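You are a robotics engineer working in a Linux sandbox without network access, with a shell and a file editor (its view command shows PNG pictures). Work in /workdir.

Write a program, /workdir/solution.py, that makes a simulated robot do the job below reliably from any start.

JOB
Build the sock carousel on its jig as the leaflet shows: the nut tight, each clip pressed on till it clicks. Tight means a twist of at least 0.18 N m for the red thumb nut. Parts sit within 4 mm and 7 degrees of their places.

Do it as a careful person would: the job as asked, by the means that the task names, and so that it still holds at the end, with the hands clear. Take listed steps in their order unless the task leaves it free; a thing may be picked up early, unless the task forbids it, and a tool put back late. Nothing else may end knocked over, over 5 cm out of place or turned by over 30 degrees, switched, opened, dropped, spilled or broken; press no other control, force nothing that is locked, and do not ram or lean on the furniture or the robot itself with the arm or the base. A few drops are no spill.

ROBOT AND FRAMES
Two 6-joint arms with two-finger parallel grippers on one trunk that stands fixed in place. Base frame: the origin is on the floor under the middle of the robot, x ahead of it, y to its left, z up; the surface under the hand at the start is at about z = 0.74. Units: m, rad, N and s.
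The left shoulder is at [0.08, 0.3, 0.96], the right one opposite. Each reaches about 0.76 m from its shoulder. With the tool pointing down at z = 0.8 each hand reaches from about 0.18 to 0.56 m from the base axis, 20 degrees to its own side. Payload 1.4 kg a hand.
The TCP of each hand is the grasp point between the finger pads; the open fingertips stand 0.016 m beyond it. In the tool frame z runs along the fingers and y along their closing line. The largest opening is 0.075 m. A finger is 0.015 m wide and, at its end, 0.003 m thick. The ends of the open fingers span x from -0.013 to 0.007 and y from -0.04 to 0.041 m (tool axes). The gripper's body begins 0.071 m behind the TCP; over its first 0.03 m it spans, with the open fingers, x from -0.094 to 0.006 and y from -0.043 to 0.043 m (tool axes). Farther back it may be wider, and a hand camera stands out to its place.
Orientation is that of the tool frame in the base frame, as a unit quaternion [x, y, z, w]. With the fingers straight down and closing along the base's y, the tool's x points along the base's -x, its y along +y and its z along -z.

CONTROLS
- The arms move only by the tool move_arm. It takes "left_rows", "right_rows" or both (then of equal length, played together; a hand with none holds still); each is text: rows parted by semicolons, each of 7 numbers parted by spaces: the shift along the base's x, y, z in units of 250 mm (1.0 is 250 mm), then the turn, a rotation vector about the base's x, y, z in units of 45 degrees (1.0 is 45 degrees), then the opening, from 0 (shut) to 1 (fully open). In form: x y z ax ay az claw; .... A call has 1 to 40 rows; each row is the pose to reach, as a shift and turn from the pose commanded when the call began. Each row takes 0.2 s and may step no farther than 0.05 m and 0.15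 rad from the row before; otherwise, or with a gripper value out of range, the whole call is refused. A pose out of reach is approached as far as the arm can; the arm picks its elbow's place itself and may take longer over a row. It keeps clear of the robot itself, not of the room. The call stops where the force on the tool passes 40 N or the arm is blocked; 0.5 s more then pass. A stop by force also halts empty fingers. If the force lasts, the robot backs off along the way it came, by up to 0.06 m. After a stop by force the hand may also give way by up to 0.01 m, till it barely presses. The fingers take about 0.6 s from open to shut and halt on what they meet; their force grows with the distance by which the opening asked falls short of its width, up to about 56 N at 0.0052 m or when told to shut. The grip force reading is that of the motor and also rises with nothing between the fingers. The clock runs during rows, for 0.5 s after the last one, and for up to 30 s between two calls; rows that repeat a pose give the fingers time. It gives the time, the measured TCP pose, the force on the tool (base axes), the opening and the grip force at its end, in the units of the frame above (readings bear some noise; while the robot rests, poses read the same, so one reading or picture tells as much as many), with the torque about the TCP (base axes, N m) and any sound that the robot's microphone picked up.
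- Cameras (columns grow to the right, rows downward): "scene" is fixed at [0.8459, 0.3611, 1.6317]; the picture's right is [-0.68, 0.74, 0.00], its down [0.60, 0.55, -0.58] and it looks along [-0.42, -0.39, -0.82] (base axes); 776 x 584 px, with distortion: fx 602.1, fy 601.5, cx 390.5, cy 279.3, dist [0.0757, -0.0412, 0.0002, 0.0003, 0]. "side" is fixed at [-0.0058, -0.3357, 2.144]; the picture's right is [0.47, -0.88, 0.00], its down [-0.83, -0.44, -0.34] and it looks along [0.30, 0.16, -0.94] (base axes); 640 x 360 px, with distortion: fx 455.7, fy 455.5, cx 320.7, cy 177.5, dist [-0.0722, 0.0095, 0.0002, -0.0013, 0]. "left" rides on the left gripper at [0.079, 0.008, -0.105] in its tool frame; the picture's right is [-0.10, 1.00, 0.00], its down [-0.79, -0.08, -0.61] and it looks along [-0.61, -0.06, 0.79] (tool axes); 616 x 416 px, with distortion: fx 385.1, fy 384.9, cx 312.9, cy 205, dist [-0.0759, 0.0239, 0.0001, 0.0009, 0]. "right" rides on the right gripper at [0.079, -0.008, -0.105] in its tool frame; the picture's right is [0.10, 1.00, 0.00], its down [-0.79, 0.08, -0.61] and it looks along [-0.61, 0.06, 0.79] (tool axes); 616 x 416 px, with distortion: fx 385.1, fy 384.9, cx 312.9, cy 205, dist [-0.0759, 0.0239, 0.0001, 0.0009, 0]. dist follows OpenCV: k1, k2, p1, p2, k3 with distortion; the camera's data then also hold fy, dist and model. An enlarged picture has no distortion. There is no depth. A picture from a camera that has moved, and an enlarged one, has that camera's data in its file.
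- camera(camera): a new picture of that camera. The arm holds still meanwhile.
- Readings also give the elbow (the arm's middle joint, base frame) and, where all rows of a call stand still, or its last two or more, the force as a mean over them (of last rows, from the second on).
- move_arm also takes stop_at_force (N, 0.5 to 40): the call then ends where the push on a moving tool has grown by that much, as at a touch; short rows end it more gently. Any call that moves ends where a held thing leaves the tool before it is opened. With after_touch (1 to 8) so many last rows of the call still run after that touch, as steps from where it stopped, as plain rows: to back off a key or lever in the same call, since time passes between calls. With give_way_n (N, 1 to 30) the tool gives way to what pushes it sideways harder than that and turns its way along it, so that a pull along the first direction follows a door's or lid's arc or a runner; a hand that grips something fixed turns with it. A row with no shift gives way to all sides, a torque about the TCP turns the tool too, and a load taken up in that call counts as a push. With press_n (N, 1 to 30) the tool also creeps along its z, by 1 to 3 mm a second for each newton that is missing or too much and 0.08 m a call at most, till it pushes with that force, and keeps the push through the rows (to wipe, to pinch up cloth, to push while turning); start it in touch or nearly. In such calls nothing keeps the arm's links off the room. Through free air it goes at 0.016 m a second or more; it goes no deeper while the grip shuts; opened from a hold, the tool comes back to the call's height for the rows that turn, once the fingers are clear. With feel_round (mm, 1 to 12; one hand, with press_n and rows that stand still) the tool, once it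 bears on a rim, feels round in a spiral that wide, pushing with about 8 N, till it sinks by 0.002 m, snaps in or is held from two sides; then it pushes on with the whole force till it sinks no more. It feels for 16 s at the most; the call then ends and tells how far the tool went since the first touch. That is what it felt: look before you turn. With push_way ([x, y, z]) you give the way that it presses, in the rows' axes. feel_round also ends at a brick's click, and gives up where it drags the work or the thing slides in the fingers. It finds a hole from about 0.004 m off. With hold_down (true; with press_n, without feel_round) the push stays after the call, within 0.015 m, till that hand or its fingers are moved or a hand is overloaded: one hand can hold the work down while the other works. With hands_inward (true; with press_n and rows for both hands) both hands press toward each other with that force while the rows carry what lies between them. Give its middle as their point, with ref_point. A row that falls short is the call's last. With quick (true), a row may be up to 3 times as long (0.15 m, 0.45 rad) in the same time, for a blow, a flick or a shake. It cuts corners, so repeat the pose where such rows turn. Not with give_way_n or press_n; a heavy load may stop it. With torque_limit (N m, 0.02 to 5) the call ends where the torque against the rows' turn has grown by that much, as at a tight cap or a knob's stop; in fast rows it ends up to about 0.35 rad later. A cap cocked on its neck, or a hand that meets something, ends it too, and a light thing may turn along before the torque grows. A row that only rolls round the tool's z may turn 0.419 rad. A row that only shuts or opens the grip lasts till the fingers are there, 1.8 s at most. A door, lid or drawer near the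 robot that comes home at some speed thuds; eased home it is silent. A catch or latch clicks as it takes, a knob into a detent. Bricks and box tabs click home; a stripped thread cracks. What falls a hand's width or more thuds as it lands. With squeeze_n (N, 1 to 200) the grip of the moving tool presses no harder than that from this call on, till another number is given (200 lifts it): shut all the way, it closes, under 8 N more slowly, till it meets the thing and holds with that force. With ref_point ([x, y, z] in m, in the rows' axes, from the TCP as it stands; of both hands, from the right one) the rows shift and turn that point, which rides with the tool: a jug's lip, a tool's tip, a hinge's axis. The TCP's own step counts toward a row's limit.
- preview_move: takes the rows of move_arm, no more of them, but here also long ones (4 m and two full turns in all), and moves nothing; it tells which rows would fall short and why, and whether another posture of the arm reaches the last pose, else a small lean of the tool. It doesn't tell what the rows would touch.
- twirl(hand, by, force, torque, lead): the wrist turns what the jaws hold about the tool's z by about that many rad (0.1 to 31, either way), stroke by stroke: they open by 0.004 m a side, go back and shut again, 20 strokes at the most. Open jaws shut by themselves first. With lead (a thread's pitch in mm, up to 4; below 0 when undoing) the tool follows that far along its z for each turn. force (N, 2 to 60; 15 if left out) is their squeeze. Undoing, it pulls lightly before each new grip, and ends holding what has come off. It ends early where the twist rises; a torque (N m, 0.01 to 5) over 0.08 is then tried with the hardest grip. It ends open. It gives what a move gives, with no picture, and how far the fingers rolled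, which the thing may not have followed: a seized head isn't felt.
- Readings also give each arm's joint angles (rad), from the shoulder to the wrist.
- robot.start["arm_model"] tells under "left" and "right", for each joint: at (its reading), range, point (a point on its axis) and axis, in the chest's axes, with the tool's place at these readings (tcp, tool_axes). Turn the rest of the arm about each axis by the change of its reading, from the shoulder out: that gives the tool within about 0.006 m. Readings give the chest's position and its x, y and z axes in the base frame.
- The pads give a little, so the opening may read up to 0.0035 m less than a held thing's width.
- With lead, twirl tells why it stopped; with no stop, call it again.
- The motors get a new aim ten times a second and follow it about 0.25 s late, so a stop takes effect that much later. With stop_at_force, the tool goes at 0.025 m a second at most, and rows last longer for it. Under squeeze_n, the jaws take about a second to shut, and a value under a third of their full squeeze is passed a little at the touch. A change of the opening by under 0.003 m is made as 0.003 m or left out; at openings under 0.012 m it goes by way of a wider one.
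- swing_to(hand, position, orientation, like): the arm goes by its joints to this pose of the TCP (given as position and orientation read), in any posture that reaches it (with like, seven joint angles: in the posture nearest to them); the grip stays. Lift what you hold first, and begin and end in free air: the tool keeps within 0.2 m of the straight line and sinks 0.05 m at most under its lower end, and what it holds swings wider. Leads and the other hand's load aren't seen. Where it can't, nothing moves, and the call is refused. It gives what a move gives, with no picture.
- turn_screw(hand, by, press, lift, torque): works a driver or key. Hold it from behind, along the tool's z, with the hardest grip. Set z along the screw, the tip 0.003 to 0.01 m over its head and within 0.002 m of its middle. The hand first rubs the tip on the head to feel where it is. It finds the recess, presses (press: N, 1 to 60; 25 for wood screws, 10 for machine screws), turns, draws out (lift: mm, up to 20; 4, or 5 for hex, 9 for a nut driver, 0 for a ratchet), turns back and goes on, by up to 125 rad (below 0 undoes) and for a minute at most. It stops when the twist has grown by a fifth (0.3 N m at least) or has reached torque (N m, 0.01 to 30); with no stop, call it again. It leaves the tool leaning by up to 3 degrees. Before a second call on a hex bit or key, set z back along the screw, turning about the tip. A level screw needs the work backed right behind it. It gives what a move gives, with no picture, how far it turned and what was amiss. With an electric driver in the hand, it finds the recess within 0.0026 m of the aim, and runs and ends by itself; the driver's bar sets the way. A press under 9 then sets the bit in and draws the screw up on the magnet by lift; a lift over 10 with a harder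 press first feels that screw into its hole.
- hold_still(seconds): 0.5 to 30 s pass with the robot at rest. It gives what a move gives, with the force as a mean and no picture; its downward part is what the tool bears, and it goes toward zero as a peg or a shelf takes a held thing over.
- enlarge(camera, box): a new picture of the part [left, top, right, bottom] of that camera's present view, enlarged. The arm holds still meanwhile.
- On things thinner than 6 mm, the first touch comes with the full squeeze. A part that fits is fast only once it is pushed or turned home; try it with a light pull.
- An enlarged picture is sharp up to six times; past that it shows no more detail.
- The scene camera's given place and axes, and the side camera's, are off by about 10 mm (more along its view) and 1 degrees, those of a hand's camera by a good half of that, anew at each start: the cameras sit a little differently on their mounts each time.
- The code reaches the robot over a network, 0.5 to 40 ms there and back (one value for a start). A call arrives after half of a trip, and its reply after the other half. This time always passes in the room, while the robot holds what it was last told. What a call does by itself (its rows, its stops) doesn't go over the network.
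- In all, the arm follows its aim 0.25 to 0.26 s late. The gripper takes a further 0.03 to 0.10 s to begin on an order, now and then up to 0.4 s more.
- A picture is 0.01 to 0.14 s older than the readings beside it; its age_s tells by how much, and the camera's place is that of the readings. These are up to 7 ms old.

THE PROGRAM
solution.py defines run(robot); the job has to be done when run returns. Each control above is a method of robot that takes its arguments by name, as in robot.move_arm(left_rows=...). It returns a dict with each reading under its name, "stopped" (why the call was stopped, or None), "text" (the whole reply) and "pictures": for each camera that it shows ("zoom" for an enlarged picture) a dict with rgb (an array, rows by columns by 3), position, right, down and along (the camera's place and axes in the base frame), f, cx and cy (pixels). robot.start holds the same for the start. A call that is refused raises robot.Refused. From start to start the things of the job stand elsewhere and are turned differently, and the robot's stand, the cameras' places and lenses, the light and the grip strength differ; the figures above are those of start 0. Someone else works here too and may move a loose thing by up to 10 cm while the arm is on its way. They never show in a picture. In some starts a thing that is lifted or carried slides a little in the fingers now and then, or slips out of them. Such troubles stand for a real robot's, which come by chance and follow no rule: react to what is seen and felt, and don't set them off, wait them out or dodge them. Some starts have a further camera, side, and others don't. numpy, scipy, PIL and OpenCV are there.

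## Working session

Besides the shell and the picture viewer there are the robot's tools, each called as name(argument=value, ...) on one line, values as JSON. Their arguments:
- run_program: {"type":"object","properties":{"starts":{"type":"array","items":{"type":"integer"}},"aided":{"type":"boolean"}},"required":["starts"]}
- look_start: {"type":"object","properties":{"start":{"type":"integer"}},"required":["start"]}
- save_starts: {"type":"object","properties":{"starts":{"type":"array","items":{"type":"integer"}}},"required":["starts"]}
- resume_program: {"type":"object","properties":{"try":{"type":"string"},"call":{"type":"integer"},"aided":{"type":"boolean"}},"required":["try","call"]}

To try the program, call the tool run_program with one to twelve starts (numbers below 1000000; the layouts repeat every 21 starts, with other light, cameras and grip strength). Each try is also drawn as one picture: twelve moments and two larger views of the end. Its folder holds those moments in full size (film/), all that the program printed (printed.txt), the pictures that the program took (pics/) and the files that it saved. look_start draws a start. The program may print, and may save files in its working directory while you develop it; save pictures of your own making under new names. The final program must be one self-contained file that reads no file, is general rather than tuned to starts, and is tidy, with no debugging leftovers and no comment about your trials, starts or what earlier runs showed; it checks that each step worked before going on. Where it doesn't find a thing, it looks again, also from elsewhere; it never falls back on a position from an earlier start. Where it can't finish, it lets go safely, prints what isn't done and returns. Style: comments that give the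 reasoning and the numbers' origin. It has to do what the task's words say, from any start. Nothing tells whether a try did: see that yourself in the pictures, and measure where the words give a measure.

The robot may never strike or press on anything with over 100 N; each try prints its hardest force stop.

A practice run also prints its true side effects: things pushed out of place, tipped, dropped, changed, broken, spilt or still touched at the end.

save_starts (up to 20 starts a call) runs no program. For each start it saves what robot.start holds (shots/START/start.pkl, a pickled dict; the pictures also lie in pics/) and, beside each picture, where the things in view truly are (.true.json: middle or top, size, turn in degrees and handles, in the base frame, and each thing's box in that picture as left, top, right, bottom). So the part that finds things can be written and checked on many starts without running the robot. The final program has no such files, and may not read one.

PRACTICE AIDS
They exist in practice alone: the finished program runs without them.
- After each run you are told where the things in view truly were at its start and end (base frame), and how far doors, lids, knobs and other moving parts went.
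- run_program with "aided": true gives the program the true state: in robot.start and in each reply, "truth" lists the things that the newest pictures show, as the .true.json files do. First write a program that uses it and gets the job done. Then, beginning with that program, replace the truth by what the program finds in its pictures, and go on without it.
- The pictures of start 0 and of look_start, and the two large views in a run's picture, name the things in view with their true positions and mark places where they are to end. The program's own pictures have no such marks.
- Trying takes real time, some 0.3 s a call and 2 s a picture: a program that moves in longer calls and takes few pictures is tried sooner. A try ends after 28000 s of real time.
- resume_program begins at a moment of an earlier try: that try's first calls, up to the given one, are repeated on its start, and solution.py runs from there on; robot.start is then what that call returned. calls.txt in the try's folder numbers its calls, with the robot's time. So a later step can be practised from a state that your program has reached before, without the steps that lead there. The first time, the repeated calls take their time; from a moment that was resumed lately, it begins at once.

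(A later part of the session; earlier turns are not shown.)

```bash
cd /workdir && cat src/80_plan.py; cat dev.py
```

```text
# ---------------------------------------------------------------- choosing grasps

# The middle of a pad's contact, and the corners of a fingertip, in the tool's frame.
PAD = np.array([0.5, 0, 10]) * MM
TIP = np.array([(6.2, 0, 15.5), (-4.5, 0, 15.5), (-17.9, 0, 2.4)]) * MM
HOVER = 40 * MM


def lowest_tip(tool, opening):
    return apply(tool, TIP)[:, 2].min() - abs(tool[2, 1]) * (opening / 2 + 3 * MM)


def grips_on(kind, place, rough):
    """Where a part at rest can be taken: a point, a closing line and the width there (in the
    part's frame), the height that the fingertips stay above, a cost, and by how many degrees
    the closing line may be swivelled and tilted off that line. Rough grips are good enough to
    carry a part, but not to fit it."""
    floor = apply(place, kind.shape.corners)[:, 2].min()
    level = [axis for axis in (X, Y, Z) if abs((place[:3, :3] @ axis)[2]) < 0.5]
    round_about = [rot(Z * a) @ X for a in np.arange(0, 180, 15) * DEG]
    # A tilt has to leave the upper fingertip 2.5 mm under the part's top when the lower one is on the floor.
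    swivel, tilt = (45, 24) if rough else (0, 0)
    if kind.round:
        point, width, under, tilt = (8.5, 25.5, 4, tilt / 2) if kind is DISC else (11, 28, 3 if rough else 5, tilt * 2 / 3)
        return [(point * MM * Z, axis, width * MM, floor + under * MM, 0, 0, tilt) for axis in round_about]
    if kind is ARM:
        # Near the hole, the push on the pin has little lever to turn the arm in the fingers.
        spots = [(x, abs(x - 53) / 120) for x in (0, 22, 37, 66, 85, 110)] if rough else [(x, (x - 22) / 60) for x in (22, 29, 37, 66, 80)]
        return ([(np.array([x, 0, 5.5]) * MM, axis, (13.8 if axis is Y else 11) * MM, floor, cost, swivel, tilt)
                 for x, cost in spots for axis in level if axis is not X]
                + [(np.array([INNER_PEG, 0, 16]) * MM, axis, 5 * MM, floor + ARM_TOP * MM, 0.6, 0, 0) for axis in round_about if rough])
    if kind.stands(place):
        shares, tilt = ((0.5, 0), (0.62, 0.3)), 0
    else:
        shares = ((0.5, 0), (0.72, 0.1), (0.3, 0.1), (0.11, 0.3)) if rough else ((0.72, 0), (0.6, 0.15), (0.45, 0.4), (0.25, 0.7))
    return [(share * kind.high[2] * Z, axis, 2 * kind.high[0] - 1.5 * MM, floor, cost, swivel, tilt)
            for share, cost in shares for axis in level if axis is not Z] + [(kind.middle, Z, kind.high[2], floor, 0.4, 0, 0)] * (rough and level[-1] is Z)


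def grasps_of(kind, place, rough=False):
    """Grasps on a part, leaning about the closing line by any angle that may be of use. In the
    part's frame, tool is the hand's pose once the part is held, and before its pose as the fingers
    close; they differ where the fingers come askew and square the part between them."""
    place = kind.levelled(place)
    grasps, back = [], inv(place)
    for point, axis, width, floor, cost, most_swivel, most_tilt in grips_on(kind, place, rough):
        centre = apply(place, point)
        for way in (1, -1):
            line = way * place[:3, :3] @ axis
            upright, along = aimed(-Z + (Z @ line) * line, np.cross(line, -Z)), unit(np.cross(line, Z))
            for swivel, tilt in grid_of(*(np.unique(np.linspace(-most, most, 7)) * DEG for most in (most_swivel, most_tilt))):
                askew = pose(centre) @ turn(Z, swivel) @ turn(along, tilt) @ pose(-centre)
                # Coming askew, a 15 mm wide finger has to pass a corner of the part.
                span = (width + 15 * MM * abs(np.sin(swivel))) / np.cos(swivel) + 9 * MM * abs(np.sin(tilt))
                up = askew[:3, :3] @ Z
                for lean in np.arange(-48, 49, 6) * DEG:
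                    axes = rot(line * lean) @ upright
                    tool = pose(centre - axes @ PAD, axes)
                    before = askew @ tool
                    tool[2, 3] += max(floor + 1.5 * MM - lowest_tip(tool, 0), 0)
                    before[:3, 3] += up / up[2] * max(floor + 1.5 * MM - lowest_tip(before, (span + 8 * MM) * bool(tilt)), 0)
                    tool = back @ tool
                    # With the camera on the far side from an arm's hole, the fingers hide the pin.
                    blind = kind is ARM and tool[0, 0] > 0 and not rough
                    # The camera looks 35 degrees off the fingers; with more lean that way it sees the part edge on.
                    grazing = ramp(-lean, 20 * DEG, 48 * DEG)
                    grasps.append(SimpleNamespace(kind=kind, tool=tool, before=back @ before, width=width, span=span, lean=lean,
                                                  swivel=swivel, tilt=tilt, squared=back @ askew @ place,
                                                  cost=cost + 0.3 * lean ** 2 + 0.6 * (blind + grazing) + 1.2 * swivel ** 2 + 8 * tilt ** 2))
    return grasps


def with_margin(balls):
    """The farther a point is from the fingertips, the less exactly its place is known."""
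    return balls + np.outer(0.5 * MM + 0.05 * np.maximum(15 * MM - balls[:, 2], 0), [0, 0, 0, 1])


def backed(tool, distance):
    return tool @ shift(z=-distance)


class Planner(Finder):
    """Chooses a hand and a grasp that serve both to take a part and to put it in its place."""

    def effort(self, hand, tools):
        """How awkward poses are for an arm; the more so near one that has failed before."""
        cost = strain(self.calibration.rough_joints(hand.name, tools))
        for tool in (tool for other, tool in self.shunned if other is hand):
            near = np.linalg.norm(tools[..., :3, 3] - tool[:3, 3], axis=-1) < 15 * MM
            cost = cost + 1.0 * near * ((tools[..., :3, :3] * tool[:3, :3]).sum(axis=(-2, -1)) > 1 + 2 * np.cos(20 * DEG))
        return cost

    def room_for(self, hand, tools, balls, solids):
        """The least clearance of a hand and its arm over some poses, also from the arm itself."""
        tools = np.array(tools)
        postures = self.calibration.rough_joints(hand.name, tools)
        if not np.isfinite(strain(postures)).all():
            return -1.0
        balls = carried(tools, balls)
        return min(clearance(balls, solids).min(), clearance(arm_balls(hand.name, postures), solids).min() - 12 * MM,
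                   own_room(hand.name, postures, balls).min())

    def opening_for(self, hand, tool, width, solids):
        """The widest useful opening with which the fingers pass the neighbours on their way in
        or out, and the cost of the squeeze. None if there is no room."""
        way = [backed(tool, d * HOVER) for d in (0, 0.2, 0.5, 1)]
        for spare, cost in ((8, 0), (6, 0.1), (4, 0.4), (2.5, 1.0)):
            opening = width + 2 * spare * MM
            balls = with_margin(hand_balls(hand.name, opening))
            if self.room_for(hand, way, balls, solids) > 0:
                # What merely is under the fingertips doesn't count as near.
                near = clearance(carried(shift(z=3 * MM) @ tool, balls), solids)
                return opening, cost + 0.6 * float(1 - ramp(near, 0, 3 * MM))
        return None, np.inf

    def way_out(self, hand, tool, grasp, solids):
        """A shift that takes a gripped part clear: straight up, or else back along the fingers."""
        balls = np.vstack([with_margin(hand_balls(hand.name, grasp.width)), carried(inv(grasp.tool), grasp.kind.balls)])
        away = unit((tool[:3, 3] - self.jig[:3, 3]) * [1, 1, 0])
        for way in (Z, -tool[:3, 2], unit(Z + away), unit(Z + X), unit(0.5 * Z + away), unit(0.5 * Z + X)):
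            if self.room_for(hand, [pose(way * d * HOVER) @ tool for d in (0.3, 0.6, 1)], balls, solids) > -0.5 * MM:
                return way * HOVER
        return None

    def take_effort(self, hand, places, grasps):
        tools = np.asarray(places)[..., None, :, :] @ np.array([g.before for g in grasps])
        return self.effort(hand, tools) + self.effort(hand, backed(tools, HOVER)) + [g.cost for g in grasps]

    def rough_grasps(self, part):
        """The best few of the many rough grasps on a part for which a hand has room."""
        grasps, solids, chosen = grasps_of(part.kind, part.place, True), self.obstacles([part]), []
        # The part needs room to swing round, too; the first solids are the table and the robot.
        swung = part.place @ np.array([grasp.squared for grasp in grasps]) @ pose(part.kind.middle)
        balls = carried(pose(-part.kind.middle), part.kind.balls[::4])
        room = min(clearance(carried(part.place, part.kind.balls), solids[1:]), 0) - 2 * MM
        swings = clearance(carried(swung, balls), solids[1:]) > room
        for hand in self.hands.values():
            costs, found = np.where(swings, self.take_effort(hand, part.place, grasps), np.inf), []
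            order = np.argsort(costs)[:np.isfinite(costs).sum()]
            shut, wide = (with_margin(hand_balls(hand.name, opening))[::3] for opening in (0, WIDEST))
            for some in np.array_split(order, len(order) // 200 + 1) if len(order) else []:
                tools = part.place @ np.array([grasps[i].before for i in some])
                shares = np.array([(grasps[i].span + 5 * MM) / WIDEST for i in some])[:, None, None]
                free = clearance(carried(tools, shut + shares * (wide - shut)), solids, MM) > 0
                found += [grasps[i] for i, tool in zip(some[free], tools[free]) if self.opening_for(hand, tool, grasps[i].span, solids)[0]]
                if len(found) > 60:
                    break
            chosen += found
        return chosen

    def put_effort(self, hand, goals, grasps):
        tools = np.asarray(goals)[:, None] @ np.array([g.tool for g in grasps])
        # The wrist can turn the nut far only about the tool's own axis.
        askew = np.outer([goal[2, 3] > JIG_TOP for goal in goals], [g.kind is NUT and abs(g.lean) > DEG for g in grasps])
        return self.effort(hand, tools) + self.effort(hand, shift(z=HOVER) @ tools) + np.where(askew, np.inf, 0)

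    def plan(self, part, place, goals, prices=0.0, then=None, limit=5.0, grasps=None):
        """The cheapest way to take a part from a place to one of the goals, or None.

        prices are the goals' own costs. then(goal) gives the cost of what is to follow, where
        the price was only a first guess at it."""
        solids, grasps = self.obstacles([part]), grasps or grasps_of(part.kind, place)
        prices, options = np.broadcast_to(prices, len(goals)), []
        for hand in self.hands.values():
            first = self.take_effort(hand, place, grasps)
            some = np.flatnonzero(first < limit)
            if len(some):
                costs = first[some] + self.put_effort(hand, goals, [grasps[i] for i in some]) + prices[:, None]
                options += [(costs[j, i], hand, some[i], j) for j, i in np.argwhere(costs < limit)]
        options.sort(key=lambda option: option[0])
        takes, sequels, best, tried = {}, {}, None, 0
        for cost, hand, i, j in options:
            if cost >= limit - 0.1 or tried > (60 if best else 600):
                break
            grasp = grasps[i]
            if (hand, i) not in takes:
                opening, extra = self.opening_for(hand, place @ grasp.before, grasp.span, solids)
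                out = self.way_out(hand, place @ grasp.before, grasp, solids) if opening else None
                takes[hand, i] = opening, out, np.inf if out is None else extra + 0.3 * (1 - out[2] / HOVER)
            opening, out, extra = takes[hand, i]
            cost += extra
            if cost + sequels.get(j, 0) >= limit:
                continue
            tried += 1
            if self.room_for(hand, [shift(z=d * HOVER) @ goals[j] @ grasp.tool for d in (0, 0.4, 1)],
                             with_margin(hand_balls(hand.name, grasp.width)), solids) < 0:
                continue
            release, extra = self.opening_for(hand, goals[j] @ grasp.tool, grasp.width, solids)
            cost += extra / 2
            if then and cost < limit and j not in sequels:
                sequels[j] = max(then(goals[j]) - prices[j], 0)
            cost += sequels.get(j, 0)
            if cost < limit:
                limit = cost
                best = SimpleNamespace(cost=cost, hand=hand, part=part, place=place, grasp=grasp, opening=opening, out=out,
                                       goal=goals[j], release=release, final=then is None)
        return best

    def plan_via(self, part, stops, goals, rough=False):
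        """A plan to set a part down at one of the stops, from which it can be taken to a goal."""
        first = self.rough_grasps(part) if rough else grasps_of(part.kind, part.place)
        if not len(stops) or not len(goals) or not first:
            return None
        grasps = grasps_of(part.kind, stops[0])
        prices = np.min([self.take_effort(hand, stops, grasps) + self.put_effort(hand, goals, grasps).min(axis=0)
                         for hand in self.hands.values()], axis=(0, 2))

        def then(stop):
            sequel = self.plan(part, stop, goals)
            return sequel.cost if sequel else np.inf

        return self.plan(part, part.place, stops, prices, then, 8.0, first)

    def table_stops(self, part, rest=None):
        """Places on the bare table, well clear of everything, where a part can be laid."""
        kind, solids = part.kind, self.obstacles([part])[1:]
        rest = kind.nearest_rest(part.place) if rest is None else rest
        spots = grid_of(np.arange(0.26, 0.56, 0.04), np.arange(-0.56, 0.57, 0.04), [TABLE + 10 * MM])
        room = clearance(np.c_[spots, 0 * spots[:, 0]][:, None], solids, 0.1)
        spots = spots[(room > 0.035) & [self.on_table(s, 0.07) for s in spots]]
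        spots = spots[self.random.permutation(len(spots))[:40]]
        stops = np.array([on_table(x, y, yaw) @ rest for x, y, _ in spots for yaw in np.arange(0, 360, 30) * DEG]).reshape(-1, 4, 4)
        return stops[clearance(carried(stops, kind.balls), solids) > 0.022]

    def rim_stops(self, part):
        """Free places on the jig's rim, between the arms, where a clip can be stood up."""
        stops = np.array([self.jig @ turn(Z, (k + 0.5) * SLOT_TURN + aside * DEG) @ shift(r * MM) @ turn(Z, yaw * DEG)
                          for k in range(5) for r, aside in ((112, -10), (112, 10), (88, 0)) for yaw in range(0, 360, 15)])
        others = [s for other in self.parts if other is not part for s in other.solids()]
        return stops[clearance(carried(stops, part.kind.balls), others) > 12 * MM]
from core import *
import pickle
from PIL import Image
np.set_printoptions(precision=3,suppress=True,linewidth=170)
def draw(view,items,scale=1,box=None):
    im=cv2.resize(view.rgb,None,fx=scale,fy=scale,interpolation=cv2.INTER_CUBIC)
    for it in items:
        shape,seen=it[:2];bl=it[2] if len(it)>2 else ();col=it[3] if len(it)>3 else (255,0,255)
        e=Edges(view,shape,seen,bl,spacing=4/scale)
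        for u in (e.uv+.5)*scale-.5: cv2.circle(im,(int(round(u[0]*16)),int(round(u[1]*16))),10,col,-1,cv2.LINE_AA,4)
    if box is not None: im=im[int(box[1]*scale):int(box[3]*scale),int(box[0]*scale):int(box[2]*scale)]
    return im
def grid(ims,out,cols=3,w=None,labels=None):
    if w: ims=[cv2.resize(i,(w,int(i.shape[0]*w/i.shape[1])),interpolation=cv2.INTER_AREA if w<i.shape[1] else cv2.INTER_CUBIC) for i in ims]
    H=max(i.shape[0] for i in ims);W=max(i.shape[1] for i in ims);rows=-(-len(ims)//cols)
    M=np.zeros((rows*H,cols*W,3),np.uint8)
    for k,i in enumerate(ims):
        y,x=k//cols*H,k%cols*W;M[y:y+i.shape[0],x:x+i.shape[1]]=i
        cv2.putText(M,str(labels[k] if labels else k),(x+4,y+16),0,.5,(255,255,0),1,cv2.LINE_AA)
    Image.fromarray(M).save(out)
def loadpic(path):
    import json
    d=json.load(open(path+'.json'));d['rgb']=np.array(Image.open(path+'.png').convert('RGB'));return d
def tcp(r,h): return pose(r[h+'_position'],Rotation.from_quat(r[h+'_orientation']).as_matrix())
def ba(items,make,G,free,iters=4,reach=4,prior=(.004,.004,.01,.06,.06,.06),gsig=2.):
    """items: list of dict(views=[(view,Tcam_from_group,blockers)],S=pose); make(g)->list of shapes' (pieces,marks)"""
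    G=dict(G)
    for it in range(iters):
        defs=make(G);shapes=[Shape(*d) for d in defs]
        def corners(g): return [np.vstack(list(d[0])+[m[0] for m in d[1]]) for d in make(g)]
        c0=corners(G);dc=[[(b-a)/1e-3 for a,b in zip(c0,corners({**G,k:G[k]+1e-3}))] for k in free]
        H=np.eye(len(free))/gsig**2;b=np.zeros(len(free));back=[];sc=[]
        for item in items:
            S=item['S'];A=[];B=[];r=[];w=[]
            for v,T,bl in item['views']:
                for si,sh in enumerate(shapes):
                    e=Edges(v,sh,T@S,bl,3.)
                    if len(e)<8: continue
                    e.search(reach+1);miss,ww=e.match(T@S,max(.8,reach/3));o=e.offsets(T@S)
                    A.append(np.array([e.offsets(T@nudge(S,s))-o for s in np.eye(6)*1e-6]).T*1e6)
                    p0=e.points;cols=[]
                    for d in dc:
                        dd=d[si][sh.edges[e.edge]];e.points=p0+1e-2*(dd[:,0]*(1-e.share[:,None])+dd[:,1]*e.share[:,None]);cols.append((e.offsets(T@S)-o)*100)
                    B.append(np.array(cols).T);r.append(miss);w.append(ww)
            A,B,r,w=np.vstack(A),np.vstack(B),np.concatenate(r),np.concatenate(w);item['score']=w.mean();sc.append(w.mean())
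            Hi=np.linalg.inv(A.T@(A*w[:,None])+np.diag(np.array(item.get('prior',prior))**-2.));AB=A.T@(B*w[:,None]);ar=A.T@(r*w)
            H+=B.T@(B*w[:,None])-AB.T@Hi@AB;b+=B.T@(r*w)-AB.T@Hi@ar;back.append((Hi,AB,ar))
        d=np.linalg.solve(H,b)
        for k,x in zip(free,d): G[k]+=x
        for item,(Hi,AB,ar) in zip(items,back): item['S']=nudge(item['S'],Hi@(ar-AB@d))
    print('score',np.round(np.mean(sc),3),{k:round(float(v),2) for k,v in G.items()})
    return G
def full(v):
    r,g,b=np.log(cv2.GaussianBlur(v.rgb.astype(np.float32),(0,0),0.8)+12).transpose(2,0,1)
    v.tones=np.dstack([(r+g+b)/3,1.2*(r-g),0.9*(r+g)/2-0.9*b]);v.known_slopes={};return v
NAMED={'hub':HUB,'rim':RIM,'leaflet':LEAFLET,'board':BOARD,**{k.name:k.shape for k in KINDS}}
class Tracer:
    """dev: logs to trace.txt, streams views to views.pkl, saves the state at each step"""
    def __init__(s): s.f=open('trace.txt','w');s.v=open('views.pkl','wb');s.last=None;s.troubles=[]
    def line(s,*a): print(*[np.round(x,1) if isinstance(x,np.ndarray) else round(x,3) if isinstance(x,float) else x for x in a],file=s.f,flush=True)
    def __call__(s,cell,tag,view,*a):
        import rec,time
        n=cell.robot.n;cell.robot.note=s.line
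        if view is not None:
            things,a=a[0],a[1:]
            pickle.dump((n,tag,rec.slim(view),[(next(k for k,x in NAMED.items() if x is sh),p) for sh,p in things],{h.name:(h.grip,h.held and h.held.kind.name) for h in cell.hands.values()}),s.v);s.v.flush()
        if tag=='step': rec.save(cell,f'state{n}.pkl');a+=('sim',round(cell.robot.time),'wall',round(time.time()-cell.robot.t0),'cpu',round(time.process_time()))
        if tag=='TROUBLE': s.troubles.append(f'{n} {a[0]}');rec.save(cell,f'trouble{n}.pkl')
        s.line(n,tag,*a)
def dev_run(robot,state=None,action=None):
    import rec,traceback,time
    cv2.setNumThreads(1);tr=Tracer();Cell.trace=lambda s,*a:tr(s,*a)
    c=rec.load(state,robot) if state else Builder(rec.Rec(robot));c.robot.note=tr.line
    try:
        if not state and action: c.survey()
        action(c) if action else c.build()
    except Exception as e:
        tr.line(traceback.format_exc());print('CRASH',repr(e))
    if not action:
        try: c.leave()
        except Exception as e: tr.line(traceback.format_exc())
    rec.save(c,'end.pkl')
    print([len(c.fitted(k)) for k in KINDS],c.robot.n,'calls, wall',round(time.time()-c.robot.t0),'cpu',round(time.process_time()),tr.troubles[:8])
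```

```bash
cd /workdir && cat src/75_parts.py
```

```text
# ---------------------------------------------------------------- finding the parts

def colour_map(view, colour):
    """How surely each pixel has a part's colour, from 0 to 1. The limits lie midway between the
    parts' tints and those of the table and the wood, in light and in shadow."""
    light, red, yellow = view.tones.transpose(2, 0, 1)
    if colour == "green":
        return ramp(-red, 0.12, 0.26) * ramp(yellow, -0.15, -0.03)
    if colour == "blue":
        return ramp(-yellow, 0.12, 0.26) * ramp(-red, 0.08, 0.2)
    if colour == "red":
        return ramp(red - 0.6 * yellow, 0.22, 0.4)
    if colour == "yellow":
        return ramp(yellow - 1.25 * red, 0.25, 0.42) * ramp(red, -0.12, -0.02) * ramp(yellow, 0.3, 0.45)
    return ramp(-np.hypot(red, yellow), -0.3, -0.2) * ramp(light, 4.3, 4.7)


def silhouette(view, shape, place, grow=0):
    mask = np.zeros(view.rgb.shape[:2], np.uint8)
    for piece in shape.pieces:
        seen = apply(inv(view.pose) @ place, piece)
        if seen[:, 2].min() > 0.005:
            cv2.fillConvexPoly(mask, cv2.convexHull(np.clip(view.pixels(seen), -3e4, 3e4).round().astype(np.int32)), 1)
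    return cv2.dilate(mask, np.ones((2 * grow + 1, 2 * grow + 1), np.uint8)) > 0


def level_moves(kind, place):
    """A lattice of small shifts and turns of a part on a level top, in the part's own axes."""
    steps = np.arange(-9, 9.1, 1.5) * MM
    if kind.round or kind.stands(place):
        return grid_of(steps, steps, *[[0]] * 4) @ both(place)
    yaws = np.arange(-4, 5) * 2 * MM / (kind.high - kind.middle).max()
    along = rot(Z * heading(place[:3, :3] @ kind.length))
    return grid_of(np.arange(-13.5, 14, 1.5) * MM, steps[1:-1], [0], [0], [0], yaws) @ both(along.T @ place[:3, :3])


class Finder(Cell):
    """Keeps the list of parts in step with what the pictures show."""

    def on_jig(self, spots):
        return (spots[..., 2] > JIG_TOP - 20 * MM) & (np.linalg.norm((spots - self.jig[:3, 3])[..., :2], axis=-1) < 0.135)

    def support(self, spots, inset=0.0):
        """The height of what a thing lies on, at a spot or many."""
        on_board = np.all(np.abs(apply(inv(self.board), spots)[..., :2]) < BOARD.corners.max(axis=0)[:2] - inset, axis=-1)
        return np.where(self.on_jig(spots), JIG_TOP, TABLE + BOARD_TOP * MM * on_board)

    def uneven(self, spot):
        """Whether a part with its middle here could lean on the board's edge, on a peg or on an arm."""
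        x, y, _ = apply(inv(self.board), spot)
        return abs(x) < 0.175 and abs(y) < 0.094 or self.on_jig(spot)

    def screens(self, view):
        """The big things that may hide a part from a camera, in the room's frame; the jig comes first."""
        things = [(RIM, self.jig), (STAND, self.jig), (LEAFLET, self.leaflet), (SHELF, np.eye(4))]
        if view.camera in SIDE:
            things.append((hand_shape(view.opening), view.pose @ inv(self.calibration.mount(view.camera))))
        return things

    def fit_part(self, view, kind, guess, spread, schedule, without=(), roam=False):
        """Lays a part on the edges of a view. spread is given for a shift and a turn about its
        middle, in the guess's own axes. Returns its place and how well it fits, from 0 to 1."""
        centre, back, eye = guess @ pose(kind.middle), pose(-kind.middle), inv(view.pose)
        blockers = self.blockers(view, without) + [(RIM, eye @ self.jig, 1 * MM)] * int(centre[2, 3] < JIG_TOP - 20 * MM)
        target = (view, kind.shape, lambda x: eye @ centre @ twist(x) @ back, blockers)
        if roam:
            centre = centre @ twist(search_edges(*target, level_moves(kind, guess), 1.5 * MM)[0])
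        if not kind.round and not kind.stands(guess):
            # The long edges tell nothing about the place along them: that is searched for.
            centre = centre @ twist(fit_edges([target], spread, schedule[:2], spacing=3.0)[0])
            centre = centre @ twist(search_edges(*target, np.outer(np.arange(-14, 15) * MM, np.r_[kind.length, 0, 0, 0]), MM)[0])
            schedule = schedule[1:]
        x, _, (score,) = fit_edges([target], spread, schedule, spacing=3.0)
        place = centre @ twist(x) @ back
        return place, score + self.evidence(view, kind, place)

    def evidence(self, view, kind, place):
        """What the faces of a part add to the score of its edges."""
        if kind is ARM:
            # An arm's two ends differ in little else than that the hole is dark.
            points = apply(place, np.array([(0, 0, ARM_TOP), (6, 0, ARM_TOP), (-6, 0, ARM_TOP)]) * MM)
            if place[2, 2] < 0.8 or not self.in_sight(view, points, 2).all():
                return 0.0
            light = sample(view.tones, view.project(points)[:, None])[:, 0, 0]
            return 0.2 * float(ramp(light[1:].mean() - light[0], 0.1, 0.4)) - 0.1
        total, eye = 0.0, unit(apply(inv(place), view.pose[:3, 3]) - kind.middle)
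        for normal, across, sign in ((X, Y, -1), (Y, X, 1)) if kind in CLIPS else ():
            # A clip's flat faces are plain, while its sides show the gap between the jaws.
            grid = grid_of(np.linspace(0.33, 0.8, 12) * kind.high[2], np.linspace(-0.5, 0.5, 9) * kind.high[0])
            points = apply(place, grid[:, :1] * Z + grid[:, 1:] * across + np.sign(eye @ normal) * normal * 0.88 * kind.high[0])
            rows = self.in_sight(view, points, 2).reshape(12, 9).all(axis=1)
            if rows.sum() > 3:
                tones = sample(view.tones, view.project(points).reshape(12, 9, 2)[rows])
                busy = ramp(np.median(np.linalg.norm(np.ptp(tones, axis=1), axis=1)), 0.12, 0.4)
                total += 0.08 * sign * (2 * busy - 1) * ramp(abs(eye @ normal), 0.25, 0.5)
        return float(total)

    def propped(self, view, kind, place):
        """The ways in which a part that looks like this may lie on or against something 12 mm high,
        as the board and the arms are: level or pitched, and nearer or farther along the line of sight."""
        middle = apply(place, kind.middle)
        ray, length = unit(middle - view.pose[:3, 3]), place[:3, :3] @ kind.length
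        ground = (JIG_TOP if self.on_jig(middle) else TABLE) + apply(kind.rests[0], kind.middle)[2]
        poses = [(0, 0), (6, 0), (12, 0)] + [(rise, way * pitch) for rise, pitch in ((6, 12), (9, 24), (16, 12)) for way in (1, -1) if kind in CLIPS]
        for rise, pitch in poses:
            # Turned about this axis, its length keeps its direction in the picture.
            axis = unit(np.cross(ray, length))
            axes = min((rot(axis * a) @ place[:3, :3] for a in np.arange(-45, 46) * DEG),
                       key=lambda axes: abs((axes @ kind.length)[2] - np.sin(pitch * DEG)))
            level = kind.levelled(pose(rotation=axes))[:3, :3]
            axes = level if kind.round else rot(np.cross(level @ kind.length, axes @ kind.length)) @ level
            yield pose(middle + ray * (ground + rise * MM - middle[2]) / min(ray[2], -0.3), axes) @ pose(-kind.middle)

    def grounded(self, view, kind, place):
        """A part's size in a picture tells its distance only to some 5 mm. This slides it along the
        line of sight to the nearest place where it touches what is under it."""
        ray, slides = unit(apply(place, kind.middle) - view.pose[:3, 3]), np.arange(-8, 14, 0.5) * MM
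        points = apply(place, kind.balls[:, :3]) + slides[:, None, None] * ray
        above = (points[..., 2] - self.support(points, 2.5 * MM)).min(axis=1)
        return pose(ray * slides[np.argmin((above / (1.5 * MM)) ** 2 + (slides / (5 * MM)) ** 2)]) @ place

    def resting_spread(self, kind, place, height=1.2):
        """How far a fit may take a part from a resting place, in the part's axes."""
        leaning = not kind.stands(place) and self.uneven(apply(place, kind.middle))
        room = np.diag([4 * MM, 4 * MM, (5 if leaning else height) * MM] + [(8 if leaning else 0.7) * DEG] * 2 + [(0.01 if kind.round else 10) * DEG]) ** 2
        return both(place.T) @ room @ both(place)

    def colour_share(self, view, kind, place, colours=None):
        """The share of a part's body that is in sight, and how much of that has its colour."""
        points = apply(place, kind.body)
        shown = self.in_sight(view, points, 3)
        colours = colour_map(view, kind.colour).astype(np.float32) if colours is None else colours
        return shown.mean(), sample(colours, view.project(points[shown])[:, None]).mean() if shown.any() else 0.0

    def settle_on(self, view, kind, spot, yaw):
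        """The resting place near a spot and heading, either way round, that fits a view best."""
        fits = []
        for rest in kind.rests:
            for flip in (0,) if kind.round else (0, np.pi):
                guess = pose((*spot[:2], self.support(spot)), rot(Z * (yaw + flip))) @ rest
                fits.append(self.fit_part(view, kind, guess, self.resting_spread(kind, guess), view.reaches(spot, (4, 2.5, 1.2, 0))))
        place, score = max(fits, key=lambda fit: fit[1])
        return self.grounded(view, kind, place) if self.uneven(spot) else place, score

    def blob_guesses(self, view, kind, colours, unknown):
        """Spots and headings at which a part's body would cover its colour best, blob by blob."""
        count, labels, stats, centres = cv2.connectedComponentsWithStats((colours > 0.5).astype(np.uint8))
        height = apply(kind.rests[0], kind.middle)[2]
        flat = apply(kind.rests[0], kind.body)
        length, width = np.ptp(apply(kind.rests[0], kind.shape.corners), axis=0)[:2] / 2
        around = np.array([(x, y * (width + 5 * MM), height) for x in np.linspace(-length, length, 8) for y in (1, -1)]
                          + [(x * (length + 4 * MM), y * width / 2, height) for x in (1, -1) for y in (-1, -0.3, 0.3, 1)])
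        for k in 1 + np.argsort(-stats[1:, 4]):
            spot = view.on_level(centres[k], JIG_TOP + height)
            high = norm((spot - self.jig[:3, 3])[:2]) < 0.126
            spot = spot if high else view.on_level(centres[k], TABLE + height)
            scale = view.f / norm(spot - view.pose[:3, 3])
            if view.rays(centres[k])[2] > -0.4 or not self.on_table(spot) or stats[k, 4] < 1.1 * length * width * scale ** 2:
                continue
            pixels = np.argwhere(labels == k)[:, ::-1]
            spots = view.on_level(pixels[self.random.integers(len(pixels), size=250)], self.support(spot) + height) - height * Z
            best, maybe = None, colours + 0.5 * unknown[int(high)]
            for yaw in [0] if kind.round else np.arange(0, 180, 5) * DEG:
                inner, outer = (view.project(spots[:, None] + p @ rot(Z * yaw).T) for p in (flat, around))
                score = sample(maybe, inner).mean(axis=1) - 0.6 * sample(colours, outer).mean(axis=1)
                if best is None or score.max() > best[0]:
                    best = score.max(), spots[score.argmax()], yaw
            if best[0] > 0.4:
                yield best[1:]

    def disc_guesses(self, view, colours):
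        """The white disc hardly stands out from the table; its dark hole does."""
        cell = 1.5 * MM
        xs, ys = np.arange(-0.26, 0.4, cell), np.arange(-0.65, 0.7, cell)
        spots = apply(self.table, grid_of(xs, ys, [12 * MM])).reshape(len(xs), len(ys), 3)
        uv = np.clip(view.project(spots), -9, 9999)
        light, plain = sample(view.tones, uv)[..., 0], (sample(colours, uv) * view.inside(uv)).astype(np.float32)
        radius = np.hypot(*np.mgrid[-16:17, -16:17]) * cell / MM

        def mean(image, inner, outer):
            ring = ((radius >= inner) & (radius < outer)).astype(np.float32)
            return cv2.filter2D(image, -1, ring / ring.sum())

        score = (mean(light, 6.5, 10.5) - mean(light, 0, 3.5)) * (mean(plain, 7, 22) > 0.85)
        for _ in range(3):
            i, j = np.unravel_index(score.argmax(), score.shape)
            if score[i, j] > 0.12 and self.in_sight(view, spots[i, j][None])[0]:
                yield spots[i, j] - 12 * MM * Z, 0.0
            score[max(i - 12, 0):i + 13, max(j - 12, 0):j + 13] = 0

    def observe(self, view):
        """Drops the loose parts that a view shows to be gone, finds anew those that it shows
        better than any view before, and adds those that are new."""
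        masks = [silhouette(view, shape, place, 2) for shape, place in self.screens(view)]
        hidden = np.any(masks[2:], axis=0)
        for kind in KINDS:
            if len(self.fitted(kind)) == kind.count:
                continue
            colours = (colour_map(view, kind.colour) * ~hidden).astype(np.float32)
            # What can't be seen of a part on the table, and of one on the jig.
            unknown = [(mask * (1 - colours)).astype(np.float32) for mask in (np.any(masks, axis=0), hidden)]
            doubted = []
            for part in self.loose(kind):
                distance = norm(part.middle - view.pose[:3, 3])
                shown, colour = self.colour_share(view, kind, part.place, colours)
                if shown > 0.5 and distance < 0.6 and (colour < 0.3 or shown ** 2 * view.f / distance > 1.1 * part.sharp):
                    self.parts.remove(part)
                    doubted.append((part, colour))
            for part in self.parts:
                if part.kind is kind:
                    colours[silhouette(view, kind.shape, part.place, 3)] = 0
            found = []
            for _ in range(3):
                guesses = self.disc_guesses(view, colours) if kind is DISC else self.blob_guesses(view, kind, colours, unknown)
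                added = [part for part in (self.add_part(view, kind, colours, *guess) for guess in guesses) if part]
                for part in added:
                    colours[silhouette(view, kind.shape, part.place, 3)] = 0
                found += added
                if not added or kind.count == 1:
                    break
            for part, colour in doubted:
                again = min(found, key=lambda p: norm(p.middle - part.middle), default=None)
                if again and norm(again.middle - part.middle) < 25 * MM:
                    found.remove(again)
                    part.place, part.sharp = again.place, again.sharp
                    self.parts[self.parts.index(again)] = part
                elif colour > 0.3 and kind is not DISC and not self.overlaps(part):
                    self.parts.append(part)
        self.trace("seen", view, [(p.kind.shape, p.place) for p in self.parts], [len(self.loose(k)) for k in KINDS])

    def overlaps(self, part):
        """Whether a part would fill the same room as a known one of its kind."""
        body = apply(part.place, part.kind.body)
        return any((solid.distance(body) < 1 * MM).mean() > 0.2 for other in self.parts if other.kind is part.kind for solid in other.solids())

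    def add_part(self, view, kind, colours, spot, yaw):
        distance = norm(spot - view.pose[:3, 3])
        if distance > 0.62:
            return None
        place, score = self.settle_on(view, kind, spot, yaw)
        part = Part(kind, place)
        shown, colour = self.colour_share(view, kind, place, colours)
        if self.overlaps(part) or shown < (0.3 if kind is ARM else 0.55) or colour < 0.55 or score < 0.25:
            return None
        part.sharp = shown ** 2 * view.f / distance
        self.parts.append(part)
        return part

    def loose(self, kind):
        held = [hand.held for hand in self.hands.values()]
        return [part for part in self.parts if part.kind is kind and not part.fitted and part not in held]

    def fitted(self, kind):
        return [part for part in self.parts if part.kind is kind and part.fitted]

    def on_table(self, spot, margin=-0.02):
        x, y, _ = apply(inv(self.table), spot)
        return -0.235 + margin < x < 0.43 - margin and abs(y) < 0.7 - margin

    def in_sight(self, view, spots, border=12):
        """Which spots a view shows, with no finger, jig, leaflet or shelf before them."""
        shown = view.inside(view.project(spots), border) & (apply(inv(view.pose), spots)[:, 2] > 0.05)
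        for shape, place in self.screens(view):
            shown[shown] = ~shape.hides(apply(inv(place), view.pose[:3, 3]), apply(inv(place), spots[shown]), 1 * MM)
        return shown

    # ------------------------------------------------------------ looking about

    def outlook(self, hand, q, opening=0.0):
        """The view, without a picture, that a hand's camera would have in a posture."""
        view = copy.copy(hand.any_view)
        view.q, view.opening, view.pose = q, opening, self.calibration.tool(hand.name, q) @ self.calibration.mount(hand.name)
        return view

    def outlooks(self, hand, aims, distances, each):
        """Views to be had from free postures in which a hand's camera looks at one of the aims."""
        postures = np.vstack([self.viewpoints(hand, aim, distances, 12 * each)[:each] for aim in aims])
        if len(postures):
            postures = postures[self.room_at(hand, postures, hand_balls(hand.name, 0), self.obstacles()) > 0.035]
        return [self.outlook(hand, q) for q in postures]

    def look_from(self, view):
        hand = self.hands[view.camera]
        hand.opening = 0.0
        self.travel(hand, view.q, 30 * MM)
        return hand.look()

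    def spots(self, xs, ys):
        """Spots 2 cm apart, in a part of the table's frame, where something could lie in view."""
        spots = apply(self.table, grid_of(np.arange(*xs, 0.02), np.arange(*ys, 0.02), [6 * MM]))
        spots[np.linalg.norm((spots - self.jig[:3, 3])[:, :2], axis=1) < 0.12, 2] = JIG_TOP + 6 * MM
        ahead, aside, _ = apply(inv(self.leaflet), spots).T
        return spots[((ahead < 0) | (np.abs(aside) > 0.22)) & ((spots[:, 0] > 0.15) | (np.abs(spots[:, 1]) > 0.44))]

    def tour(self, spots, weights=1.0):
        """Yields pictures that look down on the spots from about 0.35 m, till all are seen."""
        views = [view for hand in self.hands.values()
                 for view in self.outlooks(hand, spots[self.random.integers(len(spots), size=50)], (0.3, 0.45), 3)]
        for view in views:
            rays = spots - view.pose[:3, 3]
            distance = np.linalg.norm(rays, axis=1)
            view.shown = self.in_sight(view, spots, 25) & (distance < 0.56) & (-rays[:, 2] > 0.62 * distance)
        todo = np.ones(len(spots), bool)
        while views := [view for view in views if (view.shown & todo).sum() >= 5]:
            view = max(views, key=lambda v: ((v.shown & todo) * weights).sum() / (2 + np.abs(v.q - self.hands[v.camera].q).max()))
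            yield self.look_from(view)
            todo &= ~view.shown

    def close_up(self, points, landmarks=None):
        """A picture from above, and from near by, that shows as many of the points as can be."""
        middle = points.mean(axis=0)
        views = [view for hand in self.hands.values() for view in self.outlooks(hand, [middle], (0.2, 0.42), 60)]
        if not views:
            raise Trouble("a place can't be looked at")

        def worth(view):
            ray = middle - view.pose[:3, 3]
            return (8 * self.in_sight(view, points).mean() + (landmarks is not None and self.in_sight(view, landmarks).mean())
                    - 3 * unit(ray)[2] - 2 * norm(ray) - 0.2 * np.abs(view.q - self.hands[view.camera].q).max())

        return self.look_from(max(views, key=worth))

    def survey(self):
        """Calibrates both arms on the jig, and finds all that lies round it."""
        self.locate_jig()
        views = []
        for hand in sorted(self.hands.values(), key=lambda hand: norm(arm_base(hand.name) - self.jig[:3, 3])):
            views += self.calibrate(hand)
            self.travel(hand, self.PARKED)
        fixed = self.fixed_views()
        for view in fixed:
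            self.sight_jig(view)
        for view in fixed + views:
            view.pose = self.calibration.camera(view)
        self.leaflet, a = find_leaflet(fixed, self.jig[:3, 3])
        self.place_board(fixed + views[::2])
        views = list(self.tour(self.spots((-0.23, 0.32), (-0.48, 0.57))))
        self.place_board(fixed + [view for view in views if self.in_sight(view, apply(self.board, BOARD.corners)).mean() > 0.4])
        self.trace("fixed", fixed[0], [(LEAFLET, self.leaflet), (BOARD, self.board), (RIM, self.jig)], a, self.jig[:3, 3] / MM, (inv(self.table) @ self.board)[:2, 3] / MM)
        while views:
            self.observe(views.pop(0))
        self.surveyed = True

    def place_board(self, views):
        """The board lies square to the table, and so tells how that is turned."""
        self.board, _ = find_board(views, self.jig[:3, 3])
        self.table = pose((*self.jig[:2, 3], TABLE), self.board[:3, :3])

    def search(self, kind, radius, wanted):
        """Looks about, first round the place where a part was last seen, till that many of its kind are known."""
        spots = self.spots((-0.23, 0.43), (-0.68, 0.69))
        distances = np.linalg.norm((spots - self.last_seen)[:, :2], axis=1)
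        near = distances < max(radius, np.sort(distances)[50])
        views = self.tour(spots[near], 0.02 + np.exp(-(distances[near] / 0.15) ** 2))
        while sum(part.kind is kind for part in self.parts) < wanted and (view := next(views, None)):
            self.observe(view)

    def find(self, kind):
        for _ in range(3):
            if not self.loose(kind):
                self.search(kind, np.inf, len(self.fitted(kind)) + 1)
        if not self.loose(kind):
            raise Lacking(f"a {kind.name} isn't to be found")
```

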